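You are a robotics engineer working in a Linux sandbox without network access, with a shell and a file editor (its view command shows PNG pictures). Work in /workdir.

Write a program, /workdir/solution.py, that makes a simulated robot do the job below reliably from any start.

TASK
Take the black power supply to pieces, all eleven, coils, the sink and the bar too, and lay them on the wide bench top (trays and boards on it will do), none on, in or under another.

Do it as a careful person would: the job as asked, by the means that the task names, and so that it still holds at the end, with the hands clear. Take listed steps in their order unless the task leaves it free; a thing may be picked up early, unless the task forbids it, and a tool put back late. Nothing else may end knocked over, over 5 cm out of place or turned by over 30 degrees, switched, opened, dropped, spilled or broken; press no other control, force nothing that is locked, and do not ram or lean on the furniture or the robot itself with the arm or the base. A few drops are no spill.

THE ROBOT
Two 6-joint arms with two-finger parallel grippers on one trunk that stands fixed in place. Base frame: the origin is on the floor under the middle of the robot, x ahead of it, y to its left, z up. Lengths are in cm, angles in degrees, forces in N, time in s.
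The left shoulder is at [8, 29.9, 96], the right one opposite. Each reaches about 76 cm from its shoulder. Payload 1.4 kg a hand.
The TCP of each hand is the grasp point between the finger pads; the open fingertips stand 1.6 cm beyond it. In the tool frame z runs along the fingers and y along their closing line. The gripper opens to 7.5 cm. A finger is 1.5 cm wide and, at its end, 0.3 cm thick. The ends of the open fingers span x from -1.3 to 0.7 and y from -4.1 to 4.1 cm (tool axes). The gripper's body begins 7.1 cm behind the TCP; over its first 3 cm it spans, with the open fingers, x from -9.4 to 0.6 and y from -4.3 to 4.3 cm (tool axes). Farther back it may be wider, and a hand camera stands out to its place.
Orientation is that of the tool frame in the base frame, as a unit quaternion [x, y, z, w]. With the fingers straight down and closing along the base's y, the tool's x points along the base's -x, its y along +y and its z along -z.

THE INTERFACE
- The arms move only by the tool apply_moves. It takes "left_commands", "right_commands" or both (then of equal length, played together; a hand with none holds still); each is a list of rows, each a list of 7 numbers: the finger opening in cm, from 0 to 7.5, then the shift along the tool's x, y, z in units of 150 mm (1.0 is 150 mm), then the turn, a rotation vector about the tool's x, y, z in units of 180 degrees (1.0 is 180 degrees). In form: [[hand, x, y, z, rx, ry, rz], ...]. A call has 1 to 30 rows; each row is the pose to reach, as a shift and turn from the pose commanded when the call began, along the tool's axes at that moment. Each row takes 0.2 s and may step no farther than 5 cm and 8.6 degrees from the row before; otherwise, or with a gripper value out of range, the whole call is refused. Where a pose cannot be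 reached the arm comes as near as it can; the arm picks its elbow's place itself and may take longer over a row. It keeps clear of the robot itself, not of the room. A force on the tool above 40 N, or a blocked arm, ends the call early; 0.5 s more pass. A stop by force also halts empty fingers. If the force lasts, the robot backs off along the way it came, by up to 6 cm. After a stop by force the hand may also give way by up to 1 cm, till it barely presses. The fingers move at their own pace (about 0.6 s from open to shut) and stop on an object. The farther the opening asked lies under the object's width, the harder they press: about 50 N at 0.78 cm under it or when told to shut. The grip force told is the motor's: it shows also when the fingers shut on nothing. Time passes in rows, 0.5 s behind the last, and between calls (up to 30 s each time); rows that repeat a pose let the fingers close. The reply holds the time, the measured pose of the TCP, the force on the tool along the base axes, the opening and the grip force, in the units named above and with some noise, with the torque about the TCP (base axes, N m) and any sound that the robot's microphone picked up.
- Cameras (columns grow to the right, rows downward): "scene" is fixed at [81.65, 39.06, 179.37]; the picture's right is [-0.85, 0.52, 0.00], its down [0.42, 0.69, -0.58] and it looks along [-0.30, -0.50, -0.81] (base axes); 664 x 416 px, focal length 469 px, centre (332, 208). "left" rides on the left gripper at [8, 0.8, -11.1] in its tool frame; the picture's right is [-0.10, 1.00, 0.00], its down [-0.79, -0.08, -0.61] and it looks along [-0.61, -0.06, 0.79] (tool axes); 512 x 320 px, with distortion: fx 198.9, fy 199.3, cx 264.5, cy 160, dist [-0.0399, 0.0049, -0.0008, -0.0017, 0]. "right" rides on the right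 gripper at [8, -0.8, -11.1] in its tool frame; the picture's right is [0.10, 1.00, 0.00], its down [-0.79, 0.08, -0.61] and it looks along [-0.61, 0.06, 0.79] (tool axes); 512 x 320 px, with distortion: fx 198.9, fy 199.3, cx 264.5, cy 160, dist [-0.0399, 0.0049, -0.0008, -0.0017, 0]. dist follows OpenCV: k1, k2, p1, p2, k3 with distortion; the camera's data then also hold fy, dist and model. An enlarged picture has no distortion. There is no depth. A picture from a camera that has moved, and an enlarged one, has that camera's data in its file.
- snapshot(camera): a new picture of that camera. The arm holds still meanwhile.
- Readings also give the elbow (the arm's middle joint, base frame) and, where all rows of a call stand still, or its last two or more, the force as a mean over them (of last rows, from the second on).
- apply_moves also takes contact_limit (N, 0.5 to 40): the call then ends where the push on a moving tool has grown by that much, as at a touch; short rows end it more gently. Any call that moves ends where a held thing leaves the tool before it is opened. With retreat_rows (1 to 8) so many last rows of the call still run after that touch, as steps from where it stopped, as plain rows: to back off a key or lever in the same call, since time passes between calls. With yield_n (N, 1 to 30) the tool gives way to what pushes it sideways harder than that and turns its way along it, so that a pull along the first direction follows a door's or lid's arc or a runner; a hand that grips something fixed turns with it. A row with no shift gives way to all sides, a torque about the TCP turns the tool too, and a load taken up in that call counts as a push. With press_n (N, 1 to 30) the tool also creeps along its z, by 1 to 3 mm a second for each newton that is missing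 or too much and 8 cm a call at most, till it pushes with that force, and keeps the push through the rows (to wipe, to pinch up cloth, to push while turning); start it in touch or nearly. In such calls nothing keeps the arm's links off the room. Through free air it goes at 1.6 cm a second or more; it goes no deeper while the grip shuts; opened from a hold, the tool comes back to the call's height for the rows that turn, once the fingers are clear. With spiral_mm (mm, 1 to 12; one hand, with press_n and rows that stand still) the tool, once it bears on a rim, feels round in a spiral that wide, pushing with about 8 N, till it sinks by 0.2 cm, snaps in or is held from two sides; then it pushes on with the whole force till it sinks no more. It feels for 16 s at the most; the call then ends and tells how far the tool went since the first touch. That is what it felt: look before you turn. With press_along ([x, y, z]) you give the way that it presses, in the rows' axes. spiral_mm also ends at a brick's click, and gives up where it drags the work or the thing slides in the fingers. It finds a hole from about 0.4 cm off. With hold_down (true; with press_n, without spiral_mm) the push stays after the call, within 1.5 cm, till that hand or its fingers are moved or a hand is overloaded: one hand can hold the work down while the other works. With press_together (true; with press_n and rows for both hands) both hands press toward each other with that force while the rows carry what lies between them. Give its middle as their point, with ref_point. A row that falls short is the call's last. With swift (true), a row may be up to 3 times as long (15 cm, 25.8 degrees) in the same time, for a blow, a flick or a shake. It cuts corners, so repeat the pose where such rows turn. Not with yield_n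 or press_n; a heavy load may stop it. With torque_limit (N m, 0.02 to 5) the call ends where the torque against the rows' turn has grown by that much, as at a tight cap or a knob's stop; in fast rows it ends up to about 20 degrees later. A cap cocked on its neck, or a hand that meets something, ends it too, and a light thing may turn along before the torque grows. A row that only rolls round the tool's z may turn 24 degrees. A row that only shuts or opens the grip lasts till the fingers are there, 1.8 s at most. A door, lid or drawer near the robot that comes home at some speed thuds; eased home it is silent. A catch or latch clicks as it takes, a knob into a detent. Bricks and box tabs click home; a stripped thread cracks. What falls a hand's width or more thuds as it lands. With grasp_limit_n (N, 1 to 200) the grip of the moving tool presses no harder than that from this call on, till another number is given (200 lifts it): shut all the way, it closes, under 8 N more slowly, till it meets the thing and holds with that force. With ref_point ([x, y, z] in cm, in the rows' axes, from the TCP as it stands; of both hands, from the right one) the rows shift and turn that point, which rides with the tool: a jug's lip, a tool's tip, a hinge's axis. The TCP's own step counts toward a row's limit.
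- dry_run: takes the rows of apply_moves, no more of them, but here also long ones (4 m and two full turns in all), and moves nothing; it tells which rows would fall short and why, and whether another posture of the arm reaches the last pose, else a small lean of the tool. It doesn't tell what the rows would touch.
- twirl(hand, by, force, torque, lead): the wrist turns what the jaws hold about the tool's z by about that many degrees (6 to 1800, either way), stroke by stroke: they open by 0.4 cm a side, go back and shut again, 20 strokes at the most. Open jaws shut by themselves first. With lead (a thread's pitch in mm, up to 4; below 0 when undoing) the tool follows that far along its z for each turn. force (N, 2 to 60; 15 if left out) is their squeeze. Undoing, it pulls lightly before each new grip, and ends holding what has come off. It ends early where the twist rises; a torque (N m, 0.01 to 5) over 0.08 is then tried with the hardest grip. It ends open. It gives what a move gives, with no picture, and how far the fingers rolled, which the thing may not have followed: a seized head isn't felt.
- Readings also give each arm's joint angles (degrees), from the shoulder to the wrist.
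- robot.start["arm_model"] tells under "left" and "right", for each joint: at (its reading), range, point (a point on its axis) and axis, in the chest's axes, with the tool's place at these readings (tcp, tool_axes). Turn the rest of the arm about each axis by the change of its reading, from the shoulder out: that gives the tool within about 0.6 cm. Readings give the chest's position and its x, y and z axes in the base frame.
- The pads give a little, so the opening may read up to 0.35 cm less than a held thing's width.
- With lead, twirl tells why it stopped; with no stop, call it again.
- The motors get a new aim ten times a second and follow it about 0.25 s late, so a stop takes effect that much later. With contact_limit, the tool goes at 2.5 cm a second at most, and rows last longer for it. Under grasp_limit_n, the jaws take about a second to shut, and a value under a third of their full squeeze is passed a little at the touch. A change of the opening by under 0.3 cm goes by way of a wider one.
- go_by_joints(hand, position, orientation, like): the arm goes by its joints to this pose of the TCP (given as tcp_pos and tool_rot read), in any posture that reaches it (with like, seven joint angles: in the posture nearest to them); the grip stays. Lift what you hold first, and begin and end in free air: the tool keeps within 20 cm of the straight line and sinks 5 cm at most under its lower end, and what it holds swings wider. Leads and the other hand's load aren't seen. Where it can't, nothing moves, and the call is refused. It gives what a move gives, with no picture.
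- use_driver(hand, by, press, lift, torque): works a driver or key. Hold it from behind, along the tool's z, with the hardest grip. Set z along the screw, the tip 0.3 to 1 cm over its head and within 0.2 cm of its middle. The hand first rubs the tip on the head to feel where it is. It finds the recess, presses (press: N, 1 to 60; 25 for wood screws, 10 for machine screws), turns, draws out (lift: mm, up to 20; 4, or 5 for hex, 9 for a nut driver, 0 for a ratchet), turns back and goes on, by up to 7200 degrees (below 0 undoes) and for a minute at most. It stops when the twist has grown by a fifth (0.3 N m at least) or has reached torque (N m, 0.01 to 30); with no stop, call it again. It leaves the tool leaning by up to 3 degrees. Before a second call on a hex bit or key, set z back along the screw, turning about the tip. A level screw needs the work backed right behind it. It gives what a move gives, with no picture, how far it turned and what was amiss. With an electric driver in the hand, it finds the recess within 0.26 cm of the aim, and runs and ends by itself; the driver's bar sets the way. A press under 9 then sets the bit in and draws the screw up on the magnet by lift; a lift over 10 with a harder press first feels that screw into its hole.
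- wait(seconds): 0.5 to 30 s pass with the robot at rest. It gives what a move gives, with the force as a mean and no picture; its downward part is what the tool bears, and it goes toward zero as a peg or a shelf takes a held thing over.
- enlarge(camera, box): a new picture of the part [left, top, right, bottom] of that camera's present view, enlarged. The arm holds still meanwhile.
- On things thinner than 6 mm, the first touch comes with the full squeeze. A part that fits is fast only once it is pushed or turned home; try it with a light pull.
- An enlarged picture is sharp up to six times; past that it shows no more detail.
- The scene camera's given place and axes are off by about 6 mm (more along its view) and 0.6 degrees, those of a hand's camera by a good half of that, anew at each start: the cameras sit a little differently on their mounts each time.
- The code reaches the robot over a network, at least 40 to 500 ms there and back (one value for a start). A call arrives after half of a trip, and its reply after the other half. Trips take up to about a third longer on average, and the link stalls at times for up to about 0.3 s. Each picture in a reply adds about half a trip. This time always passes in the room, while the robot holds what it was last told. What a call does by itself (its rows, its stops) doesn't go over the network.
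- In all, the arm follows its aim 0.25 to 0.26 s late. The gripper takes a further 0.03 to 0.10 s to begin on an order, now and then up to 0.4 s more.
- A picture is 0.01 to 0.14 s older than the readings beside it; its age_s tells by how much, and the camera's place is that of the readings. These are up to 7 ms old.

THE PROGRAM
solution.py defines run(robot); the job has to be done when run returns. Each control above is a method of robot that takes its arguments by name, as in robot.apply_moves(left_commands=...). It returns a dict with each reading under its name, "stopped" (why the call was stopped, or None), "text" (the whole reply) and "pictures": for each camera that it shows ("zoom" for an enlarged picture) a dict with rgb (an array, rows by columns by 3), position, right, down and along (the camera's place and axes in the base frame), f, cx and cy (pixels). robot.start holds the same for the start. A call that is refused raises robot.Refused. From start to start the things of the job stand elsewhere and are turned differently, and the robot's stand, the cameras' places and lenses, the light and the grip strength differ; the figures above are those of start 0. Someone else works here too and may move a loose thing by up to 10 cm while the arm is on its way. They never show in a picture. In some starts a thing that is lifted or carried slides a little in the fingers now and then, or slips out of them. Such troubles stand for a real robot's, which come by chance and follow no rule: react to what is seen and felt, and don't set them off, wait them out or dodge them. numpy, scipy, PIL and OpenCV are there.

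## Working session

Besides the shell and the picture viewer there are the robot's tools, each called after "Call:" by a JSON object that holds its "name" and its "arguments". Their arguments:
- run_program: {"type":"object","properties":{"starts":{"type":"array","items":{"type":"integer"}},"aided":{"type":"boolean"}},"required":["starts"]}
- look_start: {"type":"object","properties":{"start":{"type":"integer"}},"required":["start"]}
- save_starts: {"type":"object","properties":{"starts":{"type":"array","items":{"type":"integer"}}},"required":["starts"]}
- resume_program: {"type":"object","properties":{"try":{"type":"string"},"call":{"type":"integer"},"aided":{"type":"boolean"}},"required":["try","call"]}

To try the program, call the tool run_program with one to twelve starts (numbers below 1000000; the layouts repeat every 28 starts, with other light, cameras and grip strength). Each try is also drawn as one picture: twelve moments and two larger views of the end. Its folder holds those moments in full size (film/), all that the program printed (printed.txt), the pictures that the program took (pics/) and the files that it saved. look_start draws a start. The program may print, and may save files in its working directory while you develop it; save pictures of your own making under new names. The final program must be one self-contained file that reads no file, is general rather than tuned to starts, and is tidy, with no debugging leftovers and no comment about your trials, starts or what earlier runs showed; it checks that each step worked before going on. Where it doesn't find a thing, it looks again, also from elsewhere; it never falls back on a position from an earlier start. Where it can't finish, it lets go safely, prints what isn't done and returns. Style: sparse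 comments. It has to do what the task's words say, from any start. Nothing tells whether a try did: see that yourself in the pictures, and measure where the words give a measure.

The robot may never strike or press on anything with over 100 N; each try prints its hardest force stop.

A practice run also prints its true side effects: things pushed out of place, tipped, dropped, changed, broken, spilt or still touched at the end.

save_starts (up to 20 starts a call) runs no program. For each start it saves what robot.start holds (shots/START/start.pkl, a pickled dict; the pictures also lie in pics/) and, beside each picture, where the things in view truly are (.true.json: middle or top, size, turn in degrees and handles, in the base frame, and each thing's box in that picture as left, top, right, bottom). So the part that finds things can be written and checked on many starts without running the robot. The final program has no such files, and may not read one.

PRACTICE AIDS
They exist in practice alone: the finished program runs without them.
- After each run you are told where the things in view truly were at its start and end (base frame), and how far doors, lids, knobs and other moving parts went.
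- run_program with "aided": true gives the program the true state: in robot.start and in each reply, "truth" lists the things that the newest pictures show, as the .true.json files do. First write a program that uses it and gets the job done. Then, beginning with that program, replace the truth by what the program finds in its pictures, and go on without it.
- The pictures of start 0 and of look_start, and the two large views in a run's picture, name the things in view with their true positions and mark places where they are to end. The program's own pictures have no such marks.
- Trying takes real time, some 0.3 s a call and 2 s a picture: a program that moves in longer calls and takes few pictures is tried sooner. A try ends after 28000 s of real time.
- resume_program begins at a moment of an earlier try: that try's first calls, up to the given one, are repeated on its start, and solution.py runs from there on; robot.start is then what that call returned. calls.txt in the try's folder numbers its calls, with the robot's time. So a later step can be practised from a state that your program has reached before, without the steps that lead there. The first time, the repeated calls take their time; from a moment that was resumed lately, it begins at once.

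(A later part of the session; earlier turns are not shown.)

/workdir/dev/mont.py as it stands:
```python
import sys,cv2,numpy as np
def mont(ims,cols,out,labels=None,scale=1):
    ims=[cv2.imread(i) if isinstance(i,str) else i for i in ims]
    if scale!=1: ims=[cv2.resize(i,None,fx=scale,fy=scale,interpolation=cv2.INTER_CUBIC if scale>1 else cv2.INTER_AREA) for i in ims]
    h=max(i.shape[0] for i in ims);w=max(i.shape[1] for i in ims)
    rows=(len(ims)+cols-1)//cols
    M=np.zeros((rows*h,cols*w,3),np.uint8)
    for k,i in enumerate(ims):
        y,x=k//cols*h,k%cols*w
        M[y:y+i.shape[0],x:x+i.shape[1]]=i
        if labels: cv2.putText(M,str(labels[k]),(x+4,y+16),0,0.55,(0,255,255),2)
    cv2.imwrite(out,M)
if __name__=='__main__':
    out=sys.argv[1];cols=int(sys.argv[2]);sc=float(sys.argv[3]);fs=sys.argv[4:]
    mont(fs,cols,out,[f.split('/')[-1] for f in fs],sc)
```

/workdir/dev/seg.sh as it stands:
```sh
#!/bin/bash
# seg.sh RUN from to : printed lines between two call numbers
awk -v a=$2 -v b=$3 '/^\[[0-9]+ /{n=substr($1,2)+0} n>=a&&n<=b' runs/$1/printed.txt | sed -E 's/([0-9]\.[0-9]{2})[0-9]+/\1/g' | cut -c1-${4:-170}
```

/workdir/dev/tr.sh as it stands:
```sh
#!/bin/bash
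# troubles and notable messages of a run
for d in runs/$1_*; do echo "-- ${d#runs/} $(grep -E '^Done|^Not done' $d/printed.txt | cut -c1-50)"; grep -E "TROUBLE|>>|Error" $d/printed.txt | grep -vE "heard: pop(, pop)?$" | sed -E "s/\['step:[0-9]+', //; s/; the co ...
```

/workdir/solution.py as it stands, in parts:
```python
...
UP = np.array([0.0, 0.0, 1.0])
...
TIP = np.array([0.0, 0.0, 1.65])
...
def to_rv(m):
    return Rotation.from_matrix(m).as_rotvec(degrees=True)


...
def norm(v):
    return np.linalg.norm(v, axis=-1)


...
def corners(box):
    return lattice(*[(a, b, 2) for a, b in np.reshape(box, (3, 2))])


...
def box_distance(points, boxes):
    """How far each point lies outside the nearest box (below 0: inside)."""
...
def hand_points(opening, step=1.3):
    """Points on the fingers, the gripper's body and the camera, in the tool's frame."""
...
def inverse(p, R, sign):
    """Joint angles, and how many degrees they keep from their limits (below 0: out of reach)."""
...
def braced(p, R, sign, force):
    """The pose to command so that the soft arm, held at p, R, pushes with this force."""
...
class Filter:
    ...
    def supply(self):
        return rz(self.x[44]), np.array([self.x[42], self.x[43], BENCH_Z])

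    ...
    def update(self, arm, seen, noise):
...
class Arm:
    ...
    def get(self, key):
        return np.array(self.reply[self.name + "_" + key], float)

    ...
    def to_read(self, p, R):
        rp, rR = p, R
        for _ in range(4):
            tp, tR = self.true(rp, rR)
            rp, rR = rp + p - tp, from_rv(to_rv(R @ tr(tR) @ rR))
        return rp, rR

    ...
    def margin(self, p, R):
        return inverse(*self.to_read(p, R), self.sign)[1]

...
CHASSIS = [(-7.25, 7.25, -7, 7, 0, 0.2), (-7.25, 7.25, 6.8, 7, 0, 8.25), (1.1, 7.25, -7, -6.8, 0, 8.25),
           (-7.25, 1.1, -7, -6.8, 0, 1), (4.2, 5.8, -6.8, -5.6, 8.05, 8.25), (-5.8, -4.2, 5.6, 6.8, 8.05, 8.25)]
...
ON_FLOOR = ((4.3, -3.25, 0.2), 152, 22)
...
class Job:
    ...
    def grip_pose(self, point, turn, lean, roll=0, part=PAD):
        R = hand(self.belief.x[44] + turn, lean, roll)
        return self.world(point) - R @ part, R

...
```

Call:
{"name": "run_program", "arguments": {"starts": [18,22,1,9,26,12], "aided": true}}

```text
start 18: the program ran to its end; ended at 1092 s after 622 calls; force stops 0; side effects: none; picture: runs/022_start18/film.png
truly, at the start (base frame, cm): wide bench top top [65.0, 3.0, 76.0], turned -90.0 degrees; black supply chassis middle [53.8, 22.9, 80.1], turned -72.0 degrees; supply circuit board middle [55.7, 23.5, 78.7], turned -72.0 degrees; dusty supply fan middle [47.7, 24.0, 80.2], turned -72.0 degrees; black supply hood middle [53.8, 22.9, 81.4], turned -72.0 degrees; brass hood screw middle [58.2, 29.5, 84.9], turned -72.0 degrees; brass hood screw middle [49.5, 16.2, 84.9], turned -72.0 degrees
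truly, at the end (base frame, cm): wide bench top top [65.0, 3.0, 76.0], turned -90.0 degrees; black supply chassis middle [55.3, 13.5, 80.1], turned -100.0 degrees; supply circuit board middle [57.2, 13.2, 78.7], turned -100.0 degrees; dusty supply fan middle [55.1, 58.1, 80.0], turned 3.0 degrees; leaved steel core middle [57.9, 46.4, 78.5], turned -47.0 degrees; taped choke coil middle [52.4, 47.5, 77.8], turned -7.0 degrees; taped choke coil middle [63.7, 46.7, 77.8], turned 3.0 degrees; black supply hood middle [56.3, -46.3, 81.1], turned -178.0 degrees; brass hood screw middle [50.5, 64.0, 77.1], turned -29.0 degrees; brass hood screw middle [48.3, 60.0, 77.1], turned 110.0 degrees
truly, parts that move: supply rocker switch turns from -11 (shut) to 11 (open) degrees: -11 at the start, -11 to -11 on the way, -11 at the end; scrap scale tare button slides from 0 (shut) to 2 (open) mm: -0 at the start, -0 to -0 on the way, -0 at the end; supply fan wheel turns from 0 (shut) to 360 (open) degrees: 0 at the start, 0 to 0 on the way, 0 at the end
 1067] sight l score 0.59 share 0.62 surprise 1.2 [ 0.48 -0.03  0.08]
[605 1067] slide left ((2.5, -6.9, 7.7), 0, 20) [-2.59 -1.2  -1.54]
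[607 1070] sight l score 0.47 share 0.61 surprise 14.3 [-0.42  0.16 -0.13]
[617 1085] TROUBLE the supply will not slide ['step:1674', 'take_out:1469', 'hold_down:1218', 'arrange:1212'] w 1.79 0.02
board: the supply will not slide
Not done: board
[622 1092] end

start 22: the program ran to its end; ended at 1359 s after 744 calls; force stops 0; side effects: none; picture: runs/022_start22/film.png
truly, at the start (base frame, cm): wide bench top top [65.0, -12.0, 76.0], turned -90.0 degrees; black supply chassis middle [52.6, 10.7, 80.1], turned -100.0 degrees; dusty supply fan middle [47.7, 14.6, 80.2], turned -100.0 degrees; black supply hood middle [52.6, 10.7, 81.4], turned -100.0 degrees; brass hood screw middle [59.6, 14.5, 84.9], turned -100.0 degrees
truly, at the end (base frame, cm): wide bench top top [65.0, -12.0, 76.0], turned -90.0 degrees; black supply chassis middle [52.1, 11.2, 80.1], turned -98.0 degrees; supply circuit board middle [54.1, 11.0, 78.7], turned -98.0 degrees; comb heat sink middle [53.5, 6.8, 79.5], turned -108.0 degrees; dusty supply fan middle [61.2, 44.3, 80.0], turned -34.0 degrees; leaved steel core middle [67.3, 35.1, 78.5], turned -68.0 degrees; taped choke coil middle [55.4, 40.3, 77.8], turned -48.0 degrees; black supply hood middle [55.7, -49.4, 81.1], turned -180.0 degrees; brass hood screw middle [62.4, 48.7, 77.1], turned 26.0 degrees
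truly, parts that move: scrap scale tare button slides from 0 (shut) to 2 (open) mm: -0 at the start, -0 to -0 on the way, -0 at the end; supply fan wheel turns from 0 (shut) to 360 (open) degrees: 0 at the start, 0 to 0 on the way, 0 at the end; supply rocker switch turns from -11 (shut) to 11 (open) degrees: -11 at the start, -11 to -11 on the way, -11 at the end; dead supply fan wheel turns from 0 (shut) to 360 (open) degrees: 0 at the start, 0 to 0 on the way, 0 at the end
>> stopped in row 19 (right hand): the arm was blocked (hand on something outside); the commanded pose is now the measured one
[736 1346] held [-0.57  0.67  0.84] [-1.32  1.02  1.36] [-0.4  0.9  0.1]
[736 1346] TROUBLE the supply is not held down ['step:1674', 'take_out:1469', 'hold_down:1239'] w 7.45 0.01
board: the supply is not held down
Not done: board, second coil (not found)
[744 1358] end

start 1: the program ran to its end; ended at 651 s after 356 calls; force stops 0; side effects: none; picture: runs/022_start1/film.png
truly, at the start (base frame, cm): wide bench top top [45.0, -7.0, 76.0], turned -90.0 degrees; black supply chassis middle [43.9, 5.4, 80.1], turned -91.0 degrees; dusty supply fan middle [38.5, 8.5, 80.2], turned -91.0 degrees; black supply hood middle [43.9, 5.4, 81.4], turned -91.0 degrees; brass hood screw middle [50.2, 10.2, 84.9], turned -91.0 degrees; brass hood screw middle [37.6, 0.6, 84.9], turned -91.0 degrees; thumb screw middle [59.2, 10.0, 84.9], turned -90.0 degrees; pliers middle [60.4, -17.8, 76.8], turned -15.0 degrees; choke core middle [55.6, -29.7, 77.8], turned -125.0 degrees; dust brush middle [55.0, 28.0, 76.8], turned -86.0 degrees; copper coil middle [56.6, -28.9, 77.8], turned -125.0 degrees; copper coil middle [55.2, -31.0, 77.8], turned -125.0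 degrees; supply hood middle [65.0, 5.0, 80.4], turned -90.0 degrees; sponge middle [64.0, 17.0, 77.6]; copper coil middle [56.5, -37.9, 77.8], turned -70.0 degrees; choke core middle [56.5, -39.2, 77.8], turned -70.0 degrees
truly, at the end (base frame, cm): wide bench top top [45.0, -7.0, 76.0], turned -90.0 degrees; black supply chassis middle [40.2, 2.3, 80.1], turned -98.0 degrees; supply circuit board middle [37.2, 19.0, 77.9], turned -28.0 degrees; comb heat sink middle [40.9, 42.0, 78.4], turned -110.0 degrees; dusty supply fan middle [45.9, 45.9, 80.0], turned -29.0 degrees; leaved steel core middle [34.1, 40.0, 78.5], turned -39.0 degrees; taped choke coil middle [44.0, 35.3, 77.8], turned -39.0 degrees; black supply hood middle [40.5, -56.4, 81.1], turned -180.0 degrees; brass hood screw middle [42.1, 52.0, 77.1], turned 1.0 degrees; brass hood screw middle [38.1, 50.1, 77.1], turned -179.0 degrees; copper coil middle [55.2, -31.0, 77.8], turned -125.0 degrees; choke core middle [56.5, -39.2, 77.8], turned -70.0 degrees; choke core middle [55.6, -29.7, 77.8], turned -125.0 degrees; copper coil middle [56.5, -37.9, 77.8], turned -70.0 degrees; copper coil middle [57.3, -40.2, 77.8], turned -70.0 degrees; scrap scale tare button middle [55.4, 46.0, 77.9], slid to -0.0 (shut 0.0, open 0.2)
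truly, parts that move: scrap scale tare button slides from 0 (shut) to 2 (open) mm: -0 at the start, -0 to -0 on the way, -0 at the end; supply rocker switch turns from -11 (shut) to 11 (open) degrees: -11 at the start, -11 to -11 on the way, -11 at the end
7320732301965 0.5318708847579643 [ -0.1  -1.9 -13.1] 3.54
[342 619] pull 4.312162080037638 0.7844545216339895 [  2.1  -2.4 -14.9] 3.54
[343 621] pull 5.0525457940424445 1.2266947006553437 [  1.7  -3.  -16.3] 3.54
[347 632] lay board [38.   19.   79.14] turn [-0.  0. 70.]
[349 640] down [ 0.07 -0.13  0.17] [-0.3 -0.2  3.1] 3.54
[353 646] register board 2.37 [-0.15 -0.45  0.  ]
Done.
[356 651] end

start 9: the program ran to its end; ended at 977 s after 537 calls; force stops 0; side effects: none; picture: runs/022_start9/film.png
truly, at the start (base frame, cm): wide bench top top [60.0, -2.0, 76.0], turned -90.0 degrees; black supply chassis middle [52.4, 22.4, 80.1], turned -116.0 degrees; dusty supply fan middle [48.8, 27.5, 80.2], turned -116.0 degrees; black supply hood middle [52.4, 22.4, 81.4], turned -116.0 degrees; brass hood screw middle [60.2, 24.1, 84.9], turned -116.0 degrees; brass hood screw middle [44.7, 20.7, 84.9], turned -116.0 degrees
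truly, at the end (base frame, cm): wide bench top top [60.0, -2.0, 76.0], turned -90.0 degrees; black supply chassis middle [47.8, 4.2, 80.1], turned -100.0 degrees; supply circuit board middle [49.8, 3.8, 78.7], turned -100.0 degrees; dusty supply fan middle [45.6, 52.7, 80.0], turned -10.0 degrees; taped choke coil middle [60.8, 46.8, 77.8], turned 0.0 degrees; black supply hood middle [51.4, -48.2, 81.1], turned 179.0 degrees; brass hood screw middle [55.6, 52.6, 77.1], turned 65.0 degrees; brass hood screw middle [46.6, 56.8, 77.1], turned 178.0 degrees
truly, parts that move: scrap scale tare button slides from 0 (shut) to 2 (open) mm: -0 at the start, -0 to -0 on the way, -0 at the end; supply rocker switch turns from -11 (shut) to 11 (open) degrees: -11 at the start, -11 to -11 on the way, -11 at the end; supply fan wheel turns from 0 (shut) to 360 (open) degrees: 0 at the start, 0 to 0 on the way, 0 at the end
1 [ 0.06 -0.15  0.  ]
[529 965] >> stopped in row 17 (right hand): the arm was blocked (hand on something outside); the commanded pose is now the measured one
[529 965] held [-0.57  0.54  0.88] [-1.18  1.02  1.31] [0.3 0.2 0.3]
[529 965] TROUBLE the supply is not held down ['step:1674', 'take_out:1469', 'hold_down:1239'] w 7.47 0.0
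board: the supply is not held down
Not done: board
[537 977] end

start 26: the program ran to its end; ended at 759 s after 367 calls; force stops 0; side effects: none; picture: runs/022_start26/film.png
truly, at the start (base frame, cm): wide bench top top [45.0, -7.0, 76.0], turned -90.0 degrees; black supply chassis middle [37.7, 15.7, 80.1], turned -88.0 degrees; dusty supply fan middle [32.1, 18.5, 80.2], turned -88.0 degrees; black supply hood middle [37.7, 15.7, 81.4], turned -88.0 degrees; brass hood screw middle [43.7, 21.0, 84.9], turned -88.0 degrees; brass hood screw middle [31.7, 10.5, 84.9], turned -88.0 degrees; dust brush middle [55.0, 28.0, 76.8], turned -86.0 degrees; thumb screw middle [59.2, 10.0, 84.9], turned -90.0 degrees; sponge middle [64.5, 18.0, 77.6]; sleeved loom middle [63.9, 29.6, 76.8]; scrap scale tare button middle [55.4, 46.0, 77.9], slid to -0.0 (shut 0.0, open 0.2); supply rocker switch middle [67.4, 26.6, 80.6], turned to -11.0 degrees (shut -11.0, open 11.0); mended supply connector middle [62.5, 36.0, 76.5], turned 0.0 degrees; supply hood middle [65.0, 5.0, 80.4], turned -90.0 degrees; start bridge middle [62.5, 38.0, 76.5], turned 0.0 degrees; dead supply board middle [64.5, 5.0, 79.2], turned -90.0 degrees
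truly, at the end (base frame, cm): wide bench top top [45.0, -7.0, 76.0], turned -90.0 degrees; black supply chassis middle [40.5, 5.5, 80.1], turned -88.0 degrees; supply circuit board middle [28.7, 2.6, 77.9], turned -88.0 degrees; dusty supply fan middle [41.2, 51.5, 80.0], turned -29.0 degrees; taped choke coil middle [39.6, 40.3, 77.8], turned -29.0 degrees; black supply hood middle [35.6, -49.3, 81.1], turned -170.0 degrees; brass hood screw middle [33.6, 52.8, 77.1], turned 32.0 degrees; brass hood screw middle [28.2, 52.7, 77.1], turned -159.0 degrees; choke core middle [56.5, -39.2, 77.8], turned -70.0 degrees; copper coil middle [56.5, -37.9, 77.8], turned -70.0 degrees; copper coil middle [55.2, -31.0, 77.8], turned -125.0 degrees; copper coil middle [57.3, -40.2, 77.8], turned -70.0 degrees; choke core middle [55.6, -29.7, 77.8], turned -125.0 degrees; scrap scale tare button middle [55.4, 46.0, 77.9], slid to -0.0 (shut 0.0, open 0.2); copper coil middle [56.6, -28.9, 77.8], turned -125.0 degrees; steel yoke middle [59.4, -38.1, 77.8], turned -70.0 degrees
truly, parts that move: scrap scale tare button slides from 0 (shut) to 2 (open) mm: -0 at the start, -0 to -0 on the way, -0 at the end; supply rocker switch turns from -11 (shut) to 11 (open) degrees: -11 at the start, -11 to -11 on the way, -11 at the end
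 1.3055778757989884 [  1.5  -0.3 -11.5] 3.57
[353 725] pull 4.457496762433351 2.0753379547953728 [  2.    0.4 -12.5] 3.57
[354 727] >> heard: pop
[354 727] pull 1.368492181344294 6.274140376440087 [ 1.1  0.3 -2.9] 3.57
[358 738] lay board [28.    3.   79.24] turn [-0. -0. 10.]
[360 746] down [ 0.07 -0.18  0.11] [0.6 0.9 1. ] 3.57
[364 751] register board 2.00 [0.15 0.3  0.  ]
Done.
[367 758] end

start 12: the program ran to its end; ended at 651 s after 348 calls; force stops 0; side effects: none; picture: runs/022_start12/film.png
truly, at the start (base frame, cm): wide bench top top [55.0, -2.0, 76.0], turned -90.0 degrees; black supply chassis middle [49.9, 18.1, 80.1], turned -29.0 degrees; dusty supply fan middle [44.6, 14.7, 80.2], turned -29.0 degrees; black supply hood middle [49.9, 18.1, 81.4], turned -29.0 degrees; brass hood screw middle [48.6, 25.9, 84.9], turned -29.0 degrees; thumb screw middle [69.2, 15.0, 84.9], turned -90.0 degrees; dust brush middle [65.0, 33.0, 76.8], turned -86.0 degrees
truly, at the end (base frame, cm): wide bench top top [55.0, -2.0, 76.0], turned -90.0 degrees; black supply chassis middle [43.5, 3.2, 80.1], turned -97.0 degrees; supply circuit board middle [40.2, 20.6, 77.9], turned -97.0 degrees; comb heat sink middle [40.9, 51.8, 78.4], turned -108.0 degrees; dusty supply fan middle [52.8, 49.0, 80.0], turned -38.0 degrees; leaved steel core middle [51.6, 39.5, 78.5], turned -28.0 degrees; taped choke coil middle [47.5, 45.4, 77.8], turned -37.0 degrees; taped choke coil middle [39.6, 45.8, 77.8], turned -27.0 degrees; black supply hood middle [45.8, -52.7, 81.1], turned -178.0 degrees; brass hood screw middle [46.2, 54.6, 77.1], turned 2.0 degrees; dust brush middle [65.0, 33.0, 76.8], turned -86.0 degrees; choke core middle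 [66.5, -34.2, 77.8], turned -70.0 degrees; copper coil middle [66.5, -32.9, 77.8], turned -70.0 degrees; copper coil middle [65.2, -26.0, 77.8], turned -125.0 degrees
truly, parts that move: scrap scale tare button slides from 0 (shut) to 2 (open) mm: -0 at the start, -0 to -0 on the way, -0 at the end; supply rocker switch turns from -11 (shut) to 11 (open) degrees: -11 at the start, -11 to -11 on the way, -11 at the end; supply fan wheel turns from 0 (shut) to 360 (open) degrees: 0 at the start, 0 to 0 on the way, 0 at the end
 share 0.62 surprise 2.9 [-0.08 -0.09  0.05]
[327 609] sight l score 0.44 share 0.54 surprise 34.0 [ 0.15 -0.42 -0.18]
[335 622] >> heard: pop
[335 622] pull 0.56080066738852 2.2451255143452613 [ 0.8  0.4 -2. ] 3.54
[339 634] lay board [40.   21.   78.84] turn [0. 0. 0.]
[341 641] down [-0.07  0.08 -0.04] [-0.7 -0.6  2.8] 3.54
[345 646] register board 2.14 [-0.15 -0.3   0.  ]
Done.
[348 651] end
```

```bash
cd /workdir && dev/tr.sh 022 150 9; for s in 18 22 1 9 26 12; do echo $s $(grep -E "register" runs/022_start$s/printed.txt | sed -E 's/.*register (.*) ([-0-9.]+) \[(.*)\]/\1:\2/' | tr '\n' ' '); done
```

```text
-- 022_start1 Done.
-- 022_start12 Done.
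-- 022_start18 Not done: board
[342 591] >> stopped in row 20 (right hand): the arm was blocked (hand on something outside)
[342 591] ! the supply is not held down take_out:1469, hold_down:1239] w 7.46 0.0
[360 627] >> stopped in row 20 (right hand): the arm was blocked (hand on something outside)
[360 627] ! the supply is not held down take_out:1469, hold_down:1239] w 7.46 0.0
[377 662] >> stopped in row 20 (right hand): the arm was blocked (hand on something outside)
[377 662] ! the supply is not held down take_out:1469, hold_down:1239] w 7.46 0.01
[394 696] >> stopped in row 19 (right hand): the arm was blocked (hand on something outside)
[394 696] ! the supply is not held down take_out:1469, hold_down:1239] w 7.46 0.04
[411 731] >> stopped in row 19 (right hand): the arm was blocked (hand on something outside)
-- 022_start22 Not done: board, second coil (not found)
[235 364] ! the grip missed take_out:1475, close_on:1153] w 4.73 0.02
[269 425] ! the grip missed take_out:1475, close_on:1153] w 4.74 0.0
[326 520] ! it slipped take_out:1482, lift:1316, check_hold:1157] w 0.02 0.03
[351 573] ! it cannot be got at recover:1658] w 7.49 0.03
[383 632] ! it cannot be got at recover:1658] w 7.49 1.39
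[468 807] ! it cannot be got at recover:1658] w 7.49 1.39
[532 926] ! something is in the hands way part_coils:1553, descend:1148] w 4.96 0.0
[663 1206] >> stopped in row 19 (right hand): the arm was blocked (hand on something outside)
[663 1206] ! the supply is not held down take_out:1469, hold_down:1239] w 7.45 0.0
-- 022_start26 Done.
[301 612] >> stopped in row 26 (left hand): the held thing left the tool
[301 612] ! it slipped take_out:1483, lay:1327, check_hold:1157] w 0.0 0.0
-- 022_start9 Not done: board
[339 591] >> stopped in row 17 (right hand): the arm was blocked (hand on something outside)
[339 591] ! the supply is not held down take_out:1469, hold_down:1239] w 7.47 0.0
[356 624] >> stopped in row 17 (right hand): the arm was blocked (hand on something outside)
[356 624] ! the supply is not held down take_out:1469, hold_down:1239] w 7.47 0.0
[374 659] >> stopped in row 17 (right hand): the arm was blocked (hand on something outside)
[374 659] ! the supply is not held down take_out:1469, hold_down:1239] w 7.47 0.0
[392 694] >> stopped in row 17 (right hand): the arm was blocked (hand on something outside)
[392 694] ! the supply is not held down take_out:1469, hold_down:1239] w 7.47 0.0
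[409 728] >> stopped in row 17 (right hand): the arm was blocked (hand on something outside)
18 far screw:1.47 near screw:1.24 hood:1.60 fan:1.80 bar:1.55 sink:1.14 second coil:1.44 coils:1.59 core:0.75
22 far screw:1.60 near screw:1.31 hood:1.57 fan:1.53 bar:1.59 core:1.01
1 far screw:1.28 near screw:1.01 hood:1.25 fan:1.48 bar:1.33 sink:0.94 second coil:1.12 coils:1.17 core:0.85 board:2.37
9 far screw:1.55 near screw:1.27 hood:1.48 fan:1.48 bar:1.75 sink:0.91 second coil:1.48 coils:1.22 core:0.93
26 far screw:0.98 near screw:0.96 hood:1.39 fan:1.66 bar:1.32 sink:0.83 second coil:0.97 coils:0.98 board:2.00
12 far screw:1.33 near screw:0.99 hood:1.38 fan:1.66 bar:1.98 sink:1.07 second coil:1.31 coils:1.16 core:1.07 board:2.14
```

```bash
cd /workdir && dev/seg.sh 022_start9 325 345 200; sed -n '339p;338p' runs/022_start9/calls.txt | cut -c1-300; grep held runs/022_start{1,12,26,18}/printed.txt | head -9; grep held runs/019_start{4,5,9,13,25}/printed.txt; diff <(grep -A32 "def hold_down" dev/src_before_recovery/d_job.py) <(grep -A32 "def hold_down" src/d_job.py); grep ON_ dev/src_before_recovery/d_job.py | head -3
```

```text
[329 569] sight l score 0.59 share 0.75 surprise 3.8 [0.26 0.56 0.07]
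[332 576] sight r score 0.55 share 0.64 surprise 6.8 [-0.08  0.21  0.2 ]
[335 581] sight r score 0.56 share 0.61 surprise 4.0 [ 0.09 -0.32 -0.  ]
[339 591] >> stopped in row 17 (right hand): the arm was blocked (hand on something outside); the commanded pose is now the measured one
[339 591] held [-0.54  0.64  0.83] [-1.18  0.88  1.3 ] [0.7 0.7 0. ]
[339 591] TROUBLE the supply is not held down ['step:1674', 'take_out:1469', 'hold_down:1239'] w 7.47 0.0
board: the supply is not held down
[344 600] ===== board [  48.09    4.07 -100.22] 
338 586.0 s apply_moves
339 590.6 s apply_moves
runs/022_start1/printed.txt:[189 327] held [-0.31  0.13  0.18] [-0.3   0.14 -0.26] [-0.1 -3.4 13.8]
runs/022_start1/printed.txt:[328 597] held [-0.5   0.51  0.79] [-0.34  0.61  0.25] [ 0.1 -0.6 11.9]
runs/022_start12/printed.txt:[186 327] held [-0.05  0.05  0.11] [-0.06  0.1  -0.28] [-0.3 -1.  13.5]
runs/022_start12/printed.txt:[321 602] held [-0.1  -0.06  0.15] [ 0.09 -0.22 -0.37] [-3.2 -4.5 17. ]
runs/022_start26/printed.txt:[186 361] held [-0.04  0.01  0.12] [-0.06  0.07 -0.24] [-0.3 -0.7 13.4]
runs/022_start26/printed.txt:[301 612] >> stopped in row 26 (left hand): the held thing left the tool; the commanded pose is now the measured one
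runs/022_start26/printed.txt:[336 695] held [-1.27  0.64  1.61] [ 0.38 -0.78  0.24] [0.2 0.2 2.8]
runs/022_start18/printed.txt:[205 331] held [-0.13  0.16  0.08] [-0.26  0.28 -0.39] [-0.3 -1.7 14.2]
runs/022_start18/printed.txt:[342 591] held [-0.19 -0.2   0.23] [-0.61  0.09  0.49] [0.2 0.2 0.3]
runs/019_start4/printed.txt:[229 358] held [-0.1   0.14  0.15] [-0.23  0.07 -0.25] [ 0.2 -0.6 12. ]
runs/019_start4/printed.txt:[351 576] held [-0.31  0.16  0.3 ] [-0.07 -0.08 -0.26] [-0.7  0.4 12.2]
runs/019_start5/printed.txt:[170 320] held [-0.28  0.13  0.24] [-0.38  0.13 -0.14] [-1.1 -1.6 12.9]
runs/019_start5/printed.txt:[288 570] held [-0.38  0.09  0.36] [ 0.39 -0.5   0.02] [0.  0.3 8.3]
runs/019_start5/printed.txt:[329 647] held [-0.31  0.1   0.41] [ 0.57 -0.52 -0.03] [0.1 0.7 9.9]
runs/019_start9/printed.txt:[196 311] held [-0.14  0.12  0.24] [-0.22  0.23 -0.12] [-1.  -1.3 13.9]
runs/019_start9/printed.txt:[323 551] held [-0.13  0.18  0.35] [-0.64  0.27  0.92] [ 0.8  0.3 -0.3]
runs/019_start9/printed.txt:[405 678] held [-0.11  0.04  0.35] [-0.44  0.19  0.86] [ 0.8 -0.6  0.2]
runs/019_start9/printed.txt:[457 765] held [-0.23  0.05  0.35] [-0.12  0.01 -0.18] [-3.4 -1.9 15.6]
runs/019_start13/printed.txt:[188 315] held [-0.23  0.24  0.16] [-0.31  0.19 -0.31] [-1.5 -3.4 13.3]
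runs/019_start13/printed.txt:[312 558] held [-0.17  0.02  0.3 ] [-0.17 -0.44 -0.24] [-1.2 -1.3 13.7]
runs/019_start25/printed.txt:[229 332] held [-0.15  0.17  0.22] [-0.17  0.27 -0.13] [-2.1 -2.4 13.2]
runs/019_start25/printed.txt:[366 554] held [-0.32  0.14  0.32] [-0.12  0.03 -0.2 ] [-3.  -3.5 16.1]
8a9
>         turn = max((turn, turn - 7, turn - 14), key=lambda a: min(arm.margin(*self.grip_pose(tip, a, 55, 90, TIP)), 8))
33d33
<             arm.move([(p + 1.2 * UP, R, 1.0), (p + back, R)], step=1.5)
ON_BOARD = ((5.8, 2, 1.0), 177, 15)
ON_FLOOR = ((4.3, -3.25, 0.2), 152, 22)
        self.hold_down(ON_FLOOR if name == "board" else ON_BOARD)
```

View /workdir/runs/022_start9/film.png

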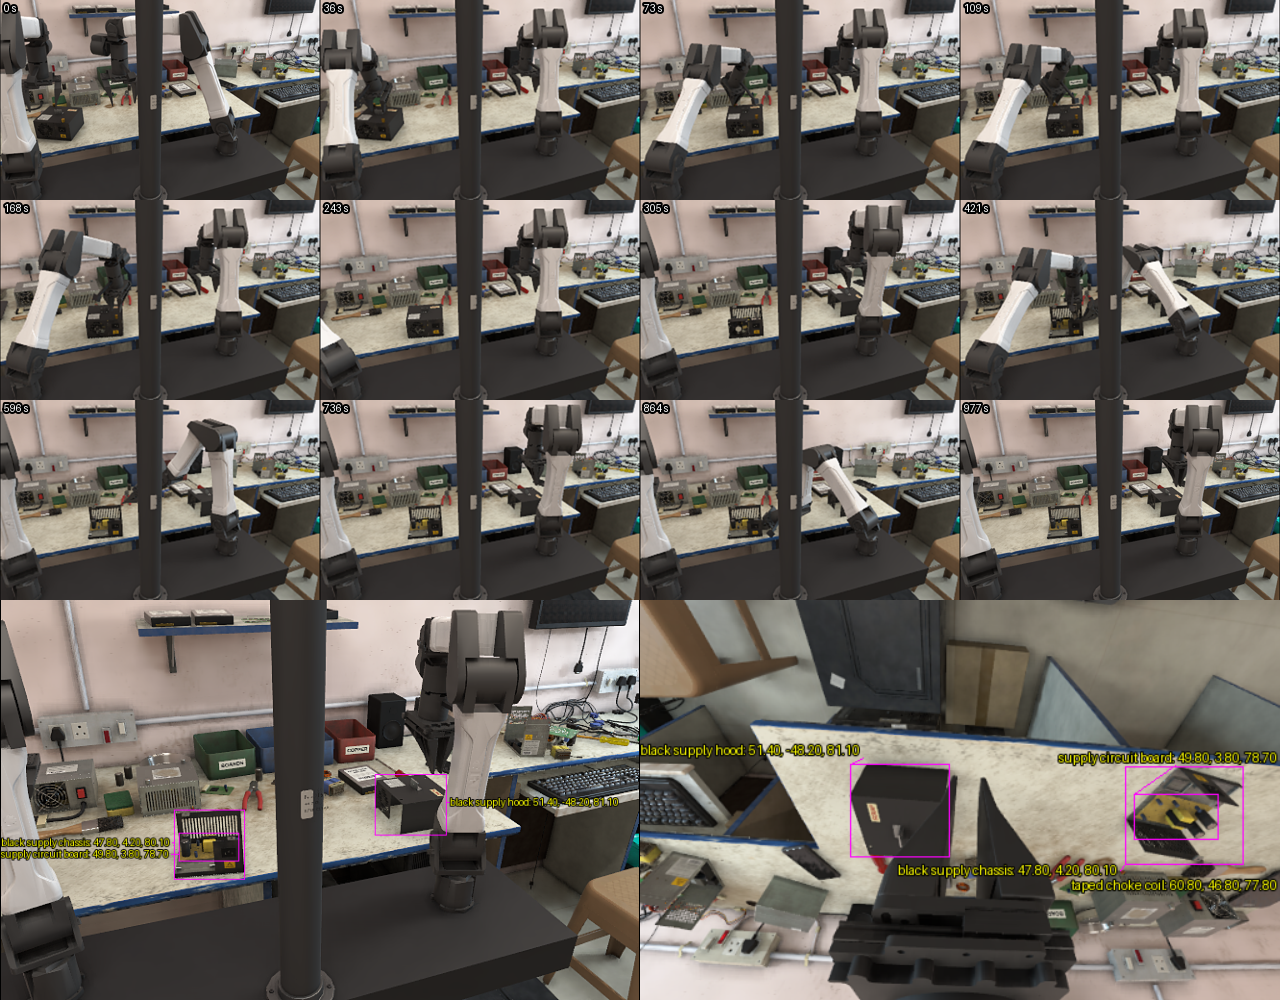

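```bash
cd /workdir && cat > dev/st.py <<'E'
import sys,pickle,glob,re
sys.path[:0]=['/workdir','/workdir/dev']
from solution import *
import solution as S
class NoRobot:
    start=dict(left_tcp_pos=[30,30,99],right_tcp_pos=[30,-30,99],left_tool_rot=[0,1,0,0],right_tool_rot=[0,1,0,0])
def states(r): return sorted(int(re.findall(r'(\d+)\.pkl',f)[0]) for f in glob.glob(f'/workdir/runs/{r}/state_*.pkl'))
def job(r,n):
    n=max(k for k in states(r) if k<=n)
    J=Job(NoRobot());b,be,st,arms=pickle.load(open(f'/workdir/runs/{r}/state_{n}.pkl','rb'))
    J.belief.__dict__.update(b);J.bench.__dict__.update(be);J.__dict__.update(st)
    for a in(J.left,J.right): a.__dict__.update(arms[a.name])
    return J
def log(r): return pickle.load(open(f'/workdir/runs/{r}/log.pkl','rb'))
def things_of(s):
    T=s['truth'];return T.get('things',[]) if isinstance(T,dict) else T or []
E
cat > /tmp/t.py <<'E'
import sys;sys.path.insert(0,'/workdir/dev')
from st import *
for r,n in (('022_start9',339),('022_start18',342),('022_start22',663),('022_start1',328),('022_start12',321),('022_start26',336)):
    J=job(r,n);e=[e for e in log(r) if e['n']<n][-1];J.belief.x=e['x'];arm=J.right
    tip,turn,force=ON_FLOOR
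    print(r,J.belief.x[42:])
    for a in (turn+14,turn+7,turn,turn-7,turn-14):
        p,R=J.grip_pose(tip,a,55,90,TIP);pts=(p+hand_points(0,.5)@R.T-J.belief.supply[1])@J.belief.supply[0]
        cl=box_distance(pts,[corners(b) for b in CHASSIS[1:]]).min()
        q,Q=braced(p-.5*UP,R,-1,-force*UP)
        print('  ',a,'margin %.1f'%arm.margin(p,R),'clear %.2f'%cl,'offset',q-p,'%.1f'%norm(to_rv(Q@R.T)),inverse(q,Q,-1)[0]-inverse(p,R,-1)[0],inverse(*arm.to_read(p,R),-1)[0])
E
python3 /tmp/t.py
```

```text
022_start9 [  48.05    4.09 -100.26]
   166 margin 52.1 clear 2.13 offset [-4.55 -3.7  -8.64] 14.2 [ 0.    7.63  3.46  2.93  7.   -4.37] [ 21.8   48.41 115.75 -28.01  54.09  59.56]
   159 margin 51.7 clear 1.66 offset [-5.17 -4.06 -8.98] 15.4 [-0.    7.99  3.68  3.7   6.16 -4.54] [ 23.41  47.11 120.8  -35.27  60.47  66.33]
   152 margin 45.4 clear 1.15 offset [-5.56 -4.29 -9.09] 16.1 [-0.    8.09  3.75  4.26  5.05 -4.54] [ 25.44  46.14 124.98 -41.06  67.47  72.6 ]
   145 margin 39.4 clear 0.62 offset [-5.86 -4.5  -9.18] 16.8 [ 0.    8.14  3.79  4.7   3.91 -4.51] [ 27.87  45.41 128.29 -45.39  75.    78.55]
   138 margin 33.7 clear 0.08 offset [-6.08 -4.71 -9.27] 17.5 [ 0.    8.18  3.83  5.02  2.78 -4.48] [ 30.66  44.86 130.71 -48.2   82.94  84.35]
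022_start18 [ 53.08  14.29 -96.25]
   166 margin 48.7 clear 2.13 offset [ -4.42  -4.14 -10.55] 14.2 [ 0.    7.78  3.82  2.8   5.51 -3.68] [ 30.36  61.38  84.51 -11.34  59.35  63.38]
   159 margin 48.4 clear 1.66 offset [ -4.74  -4.35 -10.6 ] 14.7 [-0.    7.81  3.89  3.26  4.63 -3.67] [ 31.75  58.96  90.83 -18.14  65.73  69.58]
   152 margin 42.7 clear 1.15 offset [ -5.02  -4.57 -10.68] 15.3 [ 0.    7.84  3.95  3.65  3.77 -3.66] [ 33.44  57.08  95.83 -23.34  72.58  75.34]
   145 margin 37.2 clear 0.62 offset [ -5.26  -4.78 -10.77] 15.9 [ 0.    7.86  4.    3.97  2.91 -3.64] [ 35.4   55.64  99.66 -27.08  79.79  80.84]
   138 margin 31.8 clear 0.08 offset [ -5.43  -4.96 -10.86] 16.5 [-0.    7.88  4.04  4.21  2.06 -3.63] [ 37.59  54.59 102.38 -29.37  87.28  86.2 ]
022_start22 [ 51.21  11.61 -97.67]
   166 margin 52.0 clear 2.13 offset [ -4.57  -4.17 -10.07] 14.4 [ 0.    7.83  3.8   2.97  5.84 -3.92] [ 29.07  56.18  96.19 -21.08  59.99  66.  ]
   159 margin 45.7 clear 1.66 offset [ -4.9   -4.38 -10.12] 15.0 [ 0.    7.87  3.86  3.45  4.89 -3.9 ] [ 30.58  54.27 101.72 -27.64  66.45  72.26]
   152 margin 39.9 clear 1.15 offset [ -5.19  -4.6  -10.2 ] 15.6 [-0.    7.9   3.92  3.87  3.96 -3.89] [ 32.42  52.78 106.15 -32.72  73.41  78.11]
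   145 margin 34.3 clear 0.62 offset [ -5.43  -4.81 -10.29] 16.3 [ 0.    7.93  3.97  4.21  3.04 -3.87] [ 34.55  51.65 109.57 -36.37  80.76  83.69]
   138 margin 28.8 clear 0.08 offset [ -5.6   -5.   -10.38] 16.9 [-0.    7.95  4.01  4.45  2.11 -3.85] [ 36.94  50.83 111.97 -38.59  88.41  89.16]
022_start1 [  41.08    1.5  -100.58]
   166 margin 35.0 clear 2.13 offset [-3.65 -3.39 -6.77] 13.0 [-0.    6.9   2.69  2.84  7.   -4.45] [ 23.99  39.48 140.01 -48.87  54.71  64.65]
   159 margin 30.7 clear 1.66 offset [-4.11 -3.66 -6.94] 13.7 [ 0.    7.16  2.78  3.54  5.98 -4.54] [ 26.17  39.28 144.31 -56.44  61.6   71.66]
   152 margin 25.5 clear 1.15 offset [-4.46 -3.88 -7.04] 14.5 [-0.    7.31  2.81  4.1   4.81 -4.54] [ 28.94  39.32 147.81 -62.51  69.25  78.24]
   145 margin 21.1 clear 0.62 offset [-4.76 -4.12 -7.19] 15.3 [-0.    7.45  2.85  4.56  3.62 -4.54] [ 32.28  39.46 150.5  -66.92  77.58  84.58]
   138 margin 18.6 clear 0.08 offset [-4.99 -4.36 -7.32] 16.1 [-0.    7.56  2.89  4.9   2.4  -4.54] [ 36.12  39.53 152.33 -69.45  86.42  90.88]
022_start12 [ 43.84   3.08 -96.42]
   166 margin 50.0 clear 2.13 offset [-3.51 -3.17 -7.07] 12.2 [-0.    6.67  2.77  2.27  7.   -4.06] [ 22.77  44.27 124.95 -31.76  53.75  57.57]
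   159 margin 44.9 clear 1.66 offset [-4.38 -3.76 -7.78] 14.2 [ 0.    7.45  3.18  3.3   6.69 -4.54] [ 24.34  43.2  130.07 -39.82  59.96  64.74]
   152 margin 40.6 clear 1.15 offset [-4.76 -3.97 -7.86] 14.8 [-0.    7.57  3.23  3.89  5.55 -4.54] [ 26.38  42.46 134.36 -46.4   66.88  71.34]
   145 margin 36.5 clear 0.62 offset [-5.11 -4.2  -7.98] 15.6 [-0.    7.69  3.29  4.41  4.4  -4.54] [ 28.91  41.96 137.84 -51.5   74.43  77.54]
   138 margin 33.0 clear 0.08 offset [-5.4  -4.45 -8.13] 16.4 [ 0.    7.8   3.34  4.83  3.25 -4.54] [ 31.88  41.6  140.47 -55.05  82.52  83.53]
022_start26 [ 42.75   3.13 -98.09]
   166 margin 46.9 clear 2.13 offset [-3.7  -3.42 -7.17] 12.9 [ 0.    6.92  2.86  2.64  7.   -4.29] [ 23.12  43.49 128.13 -35.58  54.43  61.06]
   159 margin 42.0 clear 1.66 offset [-4.34 -3.84 -7.57] 14.2 [-0.    7.39  3.09  3.49  6.27 -4.54] [ 24.86  42.64 132.95 -43.27  60.87  68.09]
   152 margin 38.0 clear 1.15 offset [-4.7  -4.06 -7.67] 14.9 [-0.    7.52  3.14  4.06  5.12 -4.54] [ 27.11  42.09 136.95 -49.49  68.01  74.6 ]
   145 margin 33.8 clear 0.62 offset [-5.03 -4.31 -7.8 ] 15.7 [ 0.    7.65  3.19  4.55  3.97 -4.54] [ 29.84  41.72 140.14 -54.2   75.77  80.78]
   138 margin 30.7 clear 0.08 offset [-5.28 -4.56 -7.95] 16.5 [-0.    7.76  3.24  4.93  2.79 -4.54] [ 33.01  41.45 142.48 -57.28  84.03  86.82]
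```

```bash
cd /workdir && for r in 022_start{1,12,26} 019_start{4,5,9,13,25}; do echo "-- $r"; awk '/===== board/{f=1} f' runs/$r/printed.txt | grep -E "held|pull|>>|TROUBLE" | sed -E 's/([0-9]\.[0-9]{2})[0-9]+/\1/g; s/; the commanded.*//' | cut -c1-120; done
```

```text
-- 022_start1
[328 597] held [-0.5   0.51  0.79] [-0.34  0.61  0.25] [ 0.1 -0.6 11.9]
[340 615] >> heard: pop
[340 615] pull 2.41 0.35 [  1.2  -2.6 -10.3] 3.54
[341 617] pull 3.38 0.53 [ -0.1  -1.9 -13.1] 3.54
[342 619] pull 4.31 0.78 [  2.1  -2.4 -14.9] 3.54
[343 621] pull 5.05 1.22 [  1.7  -3.  -16.3] 3.54
-- 022_start12
[321 602] held [-0.1  -0.06  0.15] [ 0.09 -0.22 -0.37] [-3.2 -4.5 17. ]
[335 622] >> heard: pop
[335 622] pull 0.56 2.24 [ 0.8  0.4 -2. ] 3.54
-- 022_start26
[336 695] held [-1.27  0.64  1.61] [ 0.38 -0.78  0.24] [0.2 0.2 2.8]
[350 718] pull 2.39 0.45 [-0.1 -0.1 -7.1] 3.57
[351 720] pull 3.35 0.73 [ 0.9 -0.9 -9.8] 3.57
[352 723] pull 4.00 1.30 [  1.5  -0.3 -11.5] 3.57
[353 725] pull 4.45 2.07 [  2.    0.4 -12.5] 3.57
[354 727] >> heard: pop
[354 727] pull 1.36 6.27 [ 1.1  0.3 -2.9] 3.57
-- 019_start4
[351 576] held [-0.31  0.16  0.3 ] [-0.07 -0.08 -0.26] [-0.7  0.4 12.2]
[364 592] pull 2.58 0.23 [  1.1  -1.5 -10.9] 3.59
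[365 594] >> heard: pop
[365 594] pull 0.42 3.59 [-0.9  0.3 -1.4] 3.59
-- 019_start5
[283 561] >> right hand out of reach, approached as far as the arm can: row 7 (row 7: the arm would meet the robot's bod
[288 570] >> right hand out of reach, approached as far as the arm can: row 13 (row 13: the arm would meet the robot's b
[288 570] held [-0.38  0.09  0.36] [ 0.39 -0.5   0.02] [0.  0.3 8.3]
[294 577] TROUBLE the supply has moved ['step:1272', 'take_out:1186', 'hover:898'] w 4.76 0.03
[296 583] >> right hand out of reach, approached as far as the arm can: row 1 (row 1: the arm would meet the robot's bod
[297 584] >> right hand out of reach, approached as far as the arm can: row 1 (row 1: the arm would meet the robot's bod
[324 638] >> right hand out of reach, approached as far as the arm can: row 7 (row 7: the arm would meet the robot's bod
[329 647] held [-0.31  0.1   0.41] [ 0.57 -0.52 -0.03] [0.1 0.7 9.9]
[343 668] pull 2.52 0.28 [ -0.7  -1.3 -11. ] 3.55
[344 670] pull 3.44 0.56 [  0.1  -1.4 -13. ] 3.55
[345 672] >> heard: pop
[345 672] pull 1.51 3.68 [ 0.1 -0.4 -2.6] 3.55
[346 675] >> right hand out of reach, approached as far as the arm can: row 13 (row 13: the arm would meet the robot's b
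-- 019_start9
[323 551] >> stopped in row 20 (right hand): the arm was blocked (hand on something outside)
[323 551] held [-0.13  0.18  0.35] [-0.64  0.27  0.92] [ 0.8  0.3 -0.3]
[336 568] pull 2.37 0.44 [ 0.   0.4 -7.3] 3.57
[337 570] pull 3.10 0.91 [ 0.5  0.2 -8.7] 3.57
[338 572] pull 3.69 1.53 [  2.    0.2 -10. ] 3.57
[339 574] pull 4.17 2.26 [  4.6  -2.2 -10. ] 3.57
[340 576] pull 4.61 3.02 [  2.   0. -11.] 3.57
[340 576] TROUBLE the board does not come loose ['step:1272', 'take_out:1191', 'pull:1179'] w 3.57 0.0
[358 605] TROUBLE the grip missed ['step:1272', 'take_out:1183', 'hold_down:975', 'arrange:958', 'close_on:911'] w 1.29 
[375 628] TROUBLE the grip missed ['step:1272', 'take_out:1183', 'hold_down:975', 'arrange:958', 'close_on:911'] w 1.26 
[405 678] >> stopped in row 19 (right hand): the arm was blocked (hand on something outside)
[405 678] held [-0.11  0.04  0.35] [-0.44  0.19  0.86] [ 0.8 -0.6  0.2]
[419 697] pull 2.34 0.47 [ 2.7 -1.9 -7.3] 3.57
[420 699] pull 3.23 0.78 [ 0.5 -1.4 -9.1] 3.57
[421 701] pull 3.99 1.23 [ 1.7  0.  -8.4] 3.57
[422 703] pull 4.27 2.16 [  1.3  -0.1 -10. ] 3.57
[423 704] pull 4.62 3.01 [  1.9   0.  -11.7] 3.57
[423 704] TROUBLE the board does not come loose ['step:1272', 'take_out:1191', 'pull:1179'] w 3.57 0.0
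[457 765] held [-0.23  0.05  0.35] [-0.12  0.01 -0.18] [-3.4 -1.9 15.6]
[471 783] pull 2.61 0.20 [  0.6   1.2 -10.6] 3.56
[472 785] pull 3.68 0.33 [  1.3  -0.2 -11.6] 3.56
[473 787] >> heard: pop
[473 787] pull 1.24 3.96 [-1.5  0.7 -2.4] 3.56
-- 019_start13
[312 558] held [-0.17  0.02  0.3 ] [-0.17 -0.44 -0.24] [-1.2 -1.3 13.7]
[325 576] pull 2.58 0.21 [  0.4   0.1 -12.5] 3.56
[326 578] >> heard: pop
[326 578] pull 2.71 1.26 [ 1.1 -0.4 -3.3] 3.56
-- 019_start25
[366 554] held [-0.32  0.14  0.32] [-0.12  0.03 -0.2 ] [-3.  -3.5 16.1]
[380 570] pull 2.60 0.20 [ 1.7 -0.3 -9.4] 3.54
[381 572] pull 3.65 0.37 [  1.5  -0.5 -13.1] 3.54
[382 574] >> heard: pop
[382 574] pull 1.23 4.00 [-0.3  0.7 -2.1] 3.54
```

```bash
cd /workdir && cat > /tmp/t.py <<'E'
import sys;sys.path.insert(0,'/workdir/dev')
from st import *
from mont import mont
ims=[];lab=[]
for r,a,b in (('022_start26',330,350),('022_start1',322,340),('022_start12',315,335)):
    es=[e for e in log(r) if a<e['n']<b and e['tag']=='sight'][-3:]
    for e in es: ims.append(e['pic']['rgb'][...,::-1].copy());lab.append(f"{r} {e['n']} {e['side']}")
mont(ims,3,'viz/a.png',lab,1)
E
python3 /tmp/t.py; dev/seg.sh 022_start1 343 356
```

```text
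[343 621] pull 5.05 1.22 [  1.7  -3.  -16.3] 3.54
[347 632] lay board [38.   19.   79.14] turn [-0.  0. 70.]
[349 640] down [ 0.07 -0.13  0.17] [-0.3 -0.2  3.1] 3.54
[353 646] register board 2.37 [-0.15 -0.45  0.  ]
Done.
[356 651] end
                                                                                                                                                                          
```

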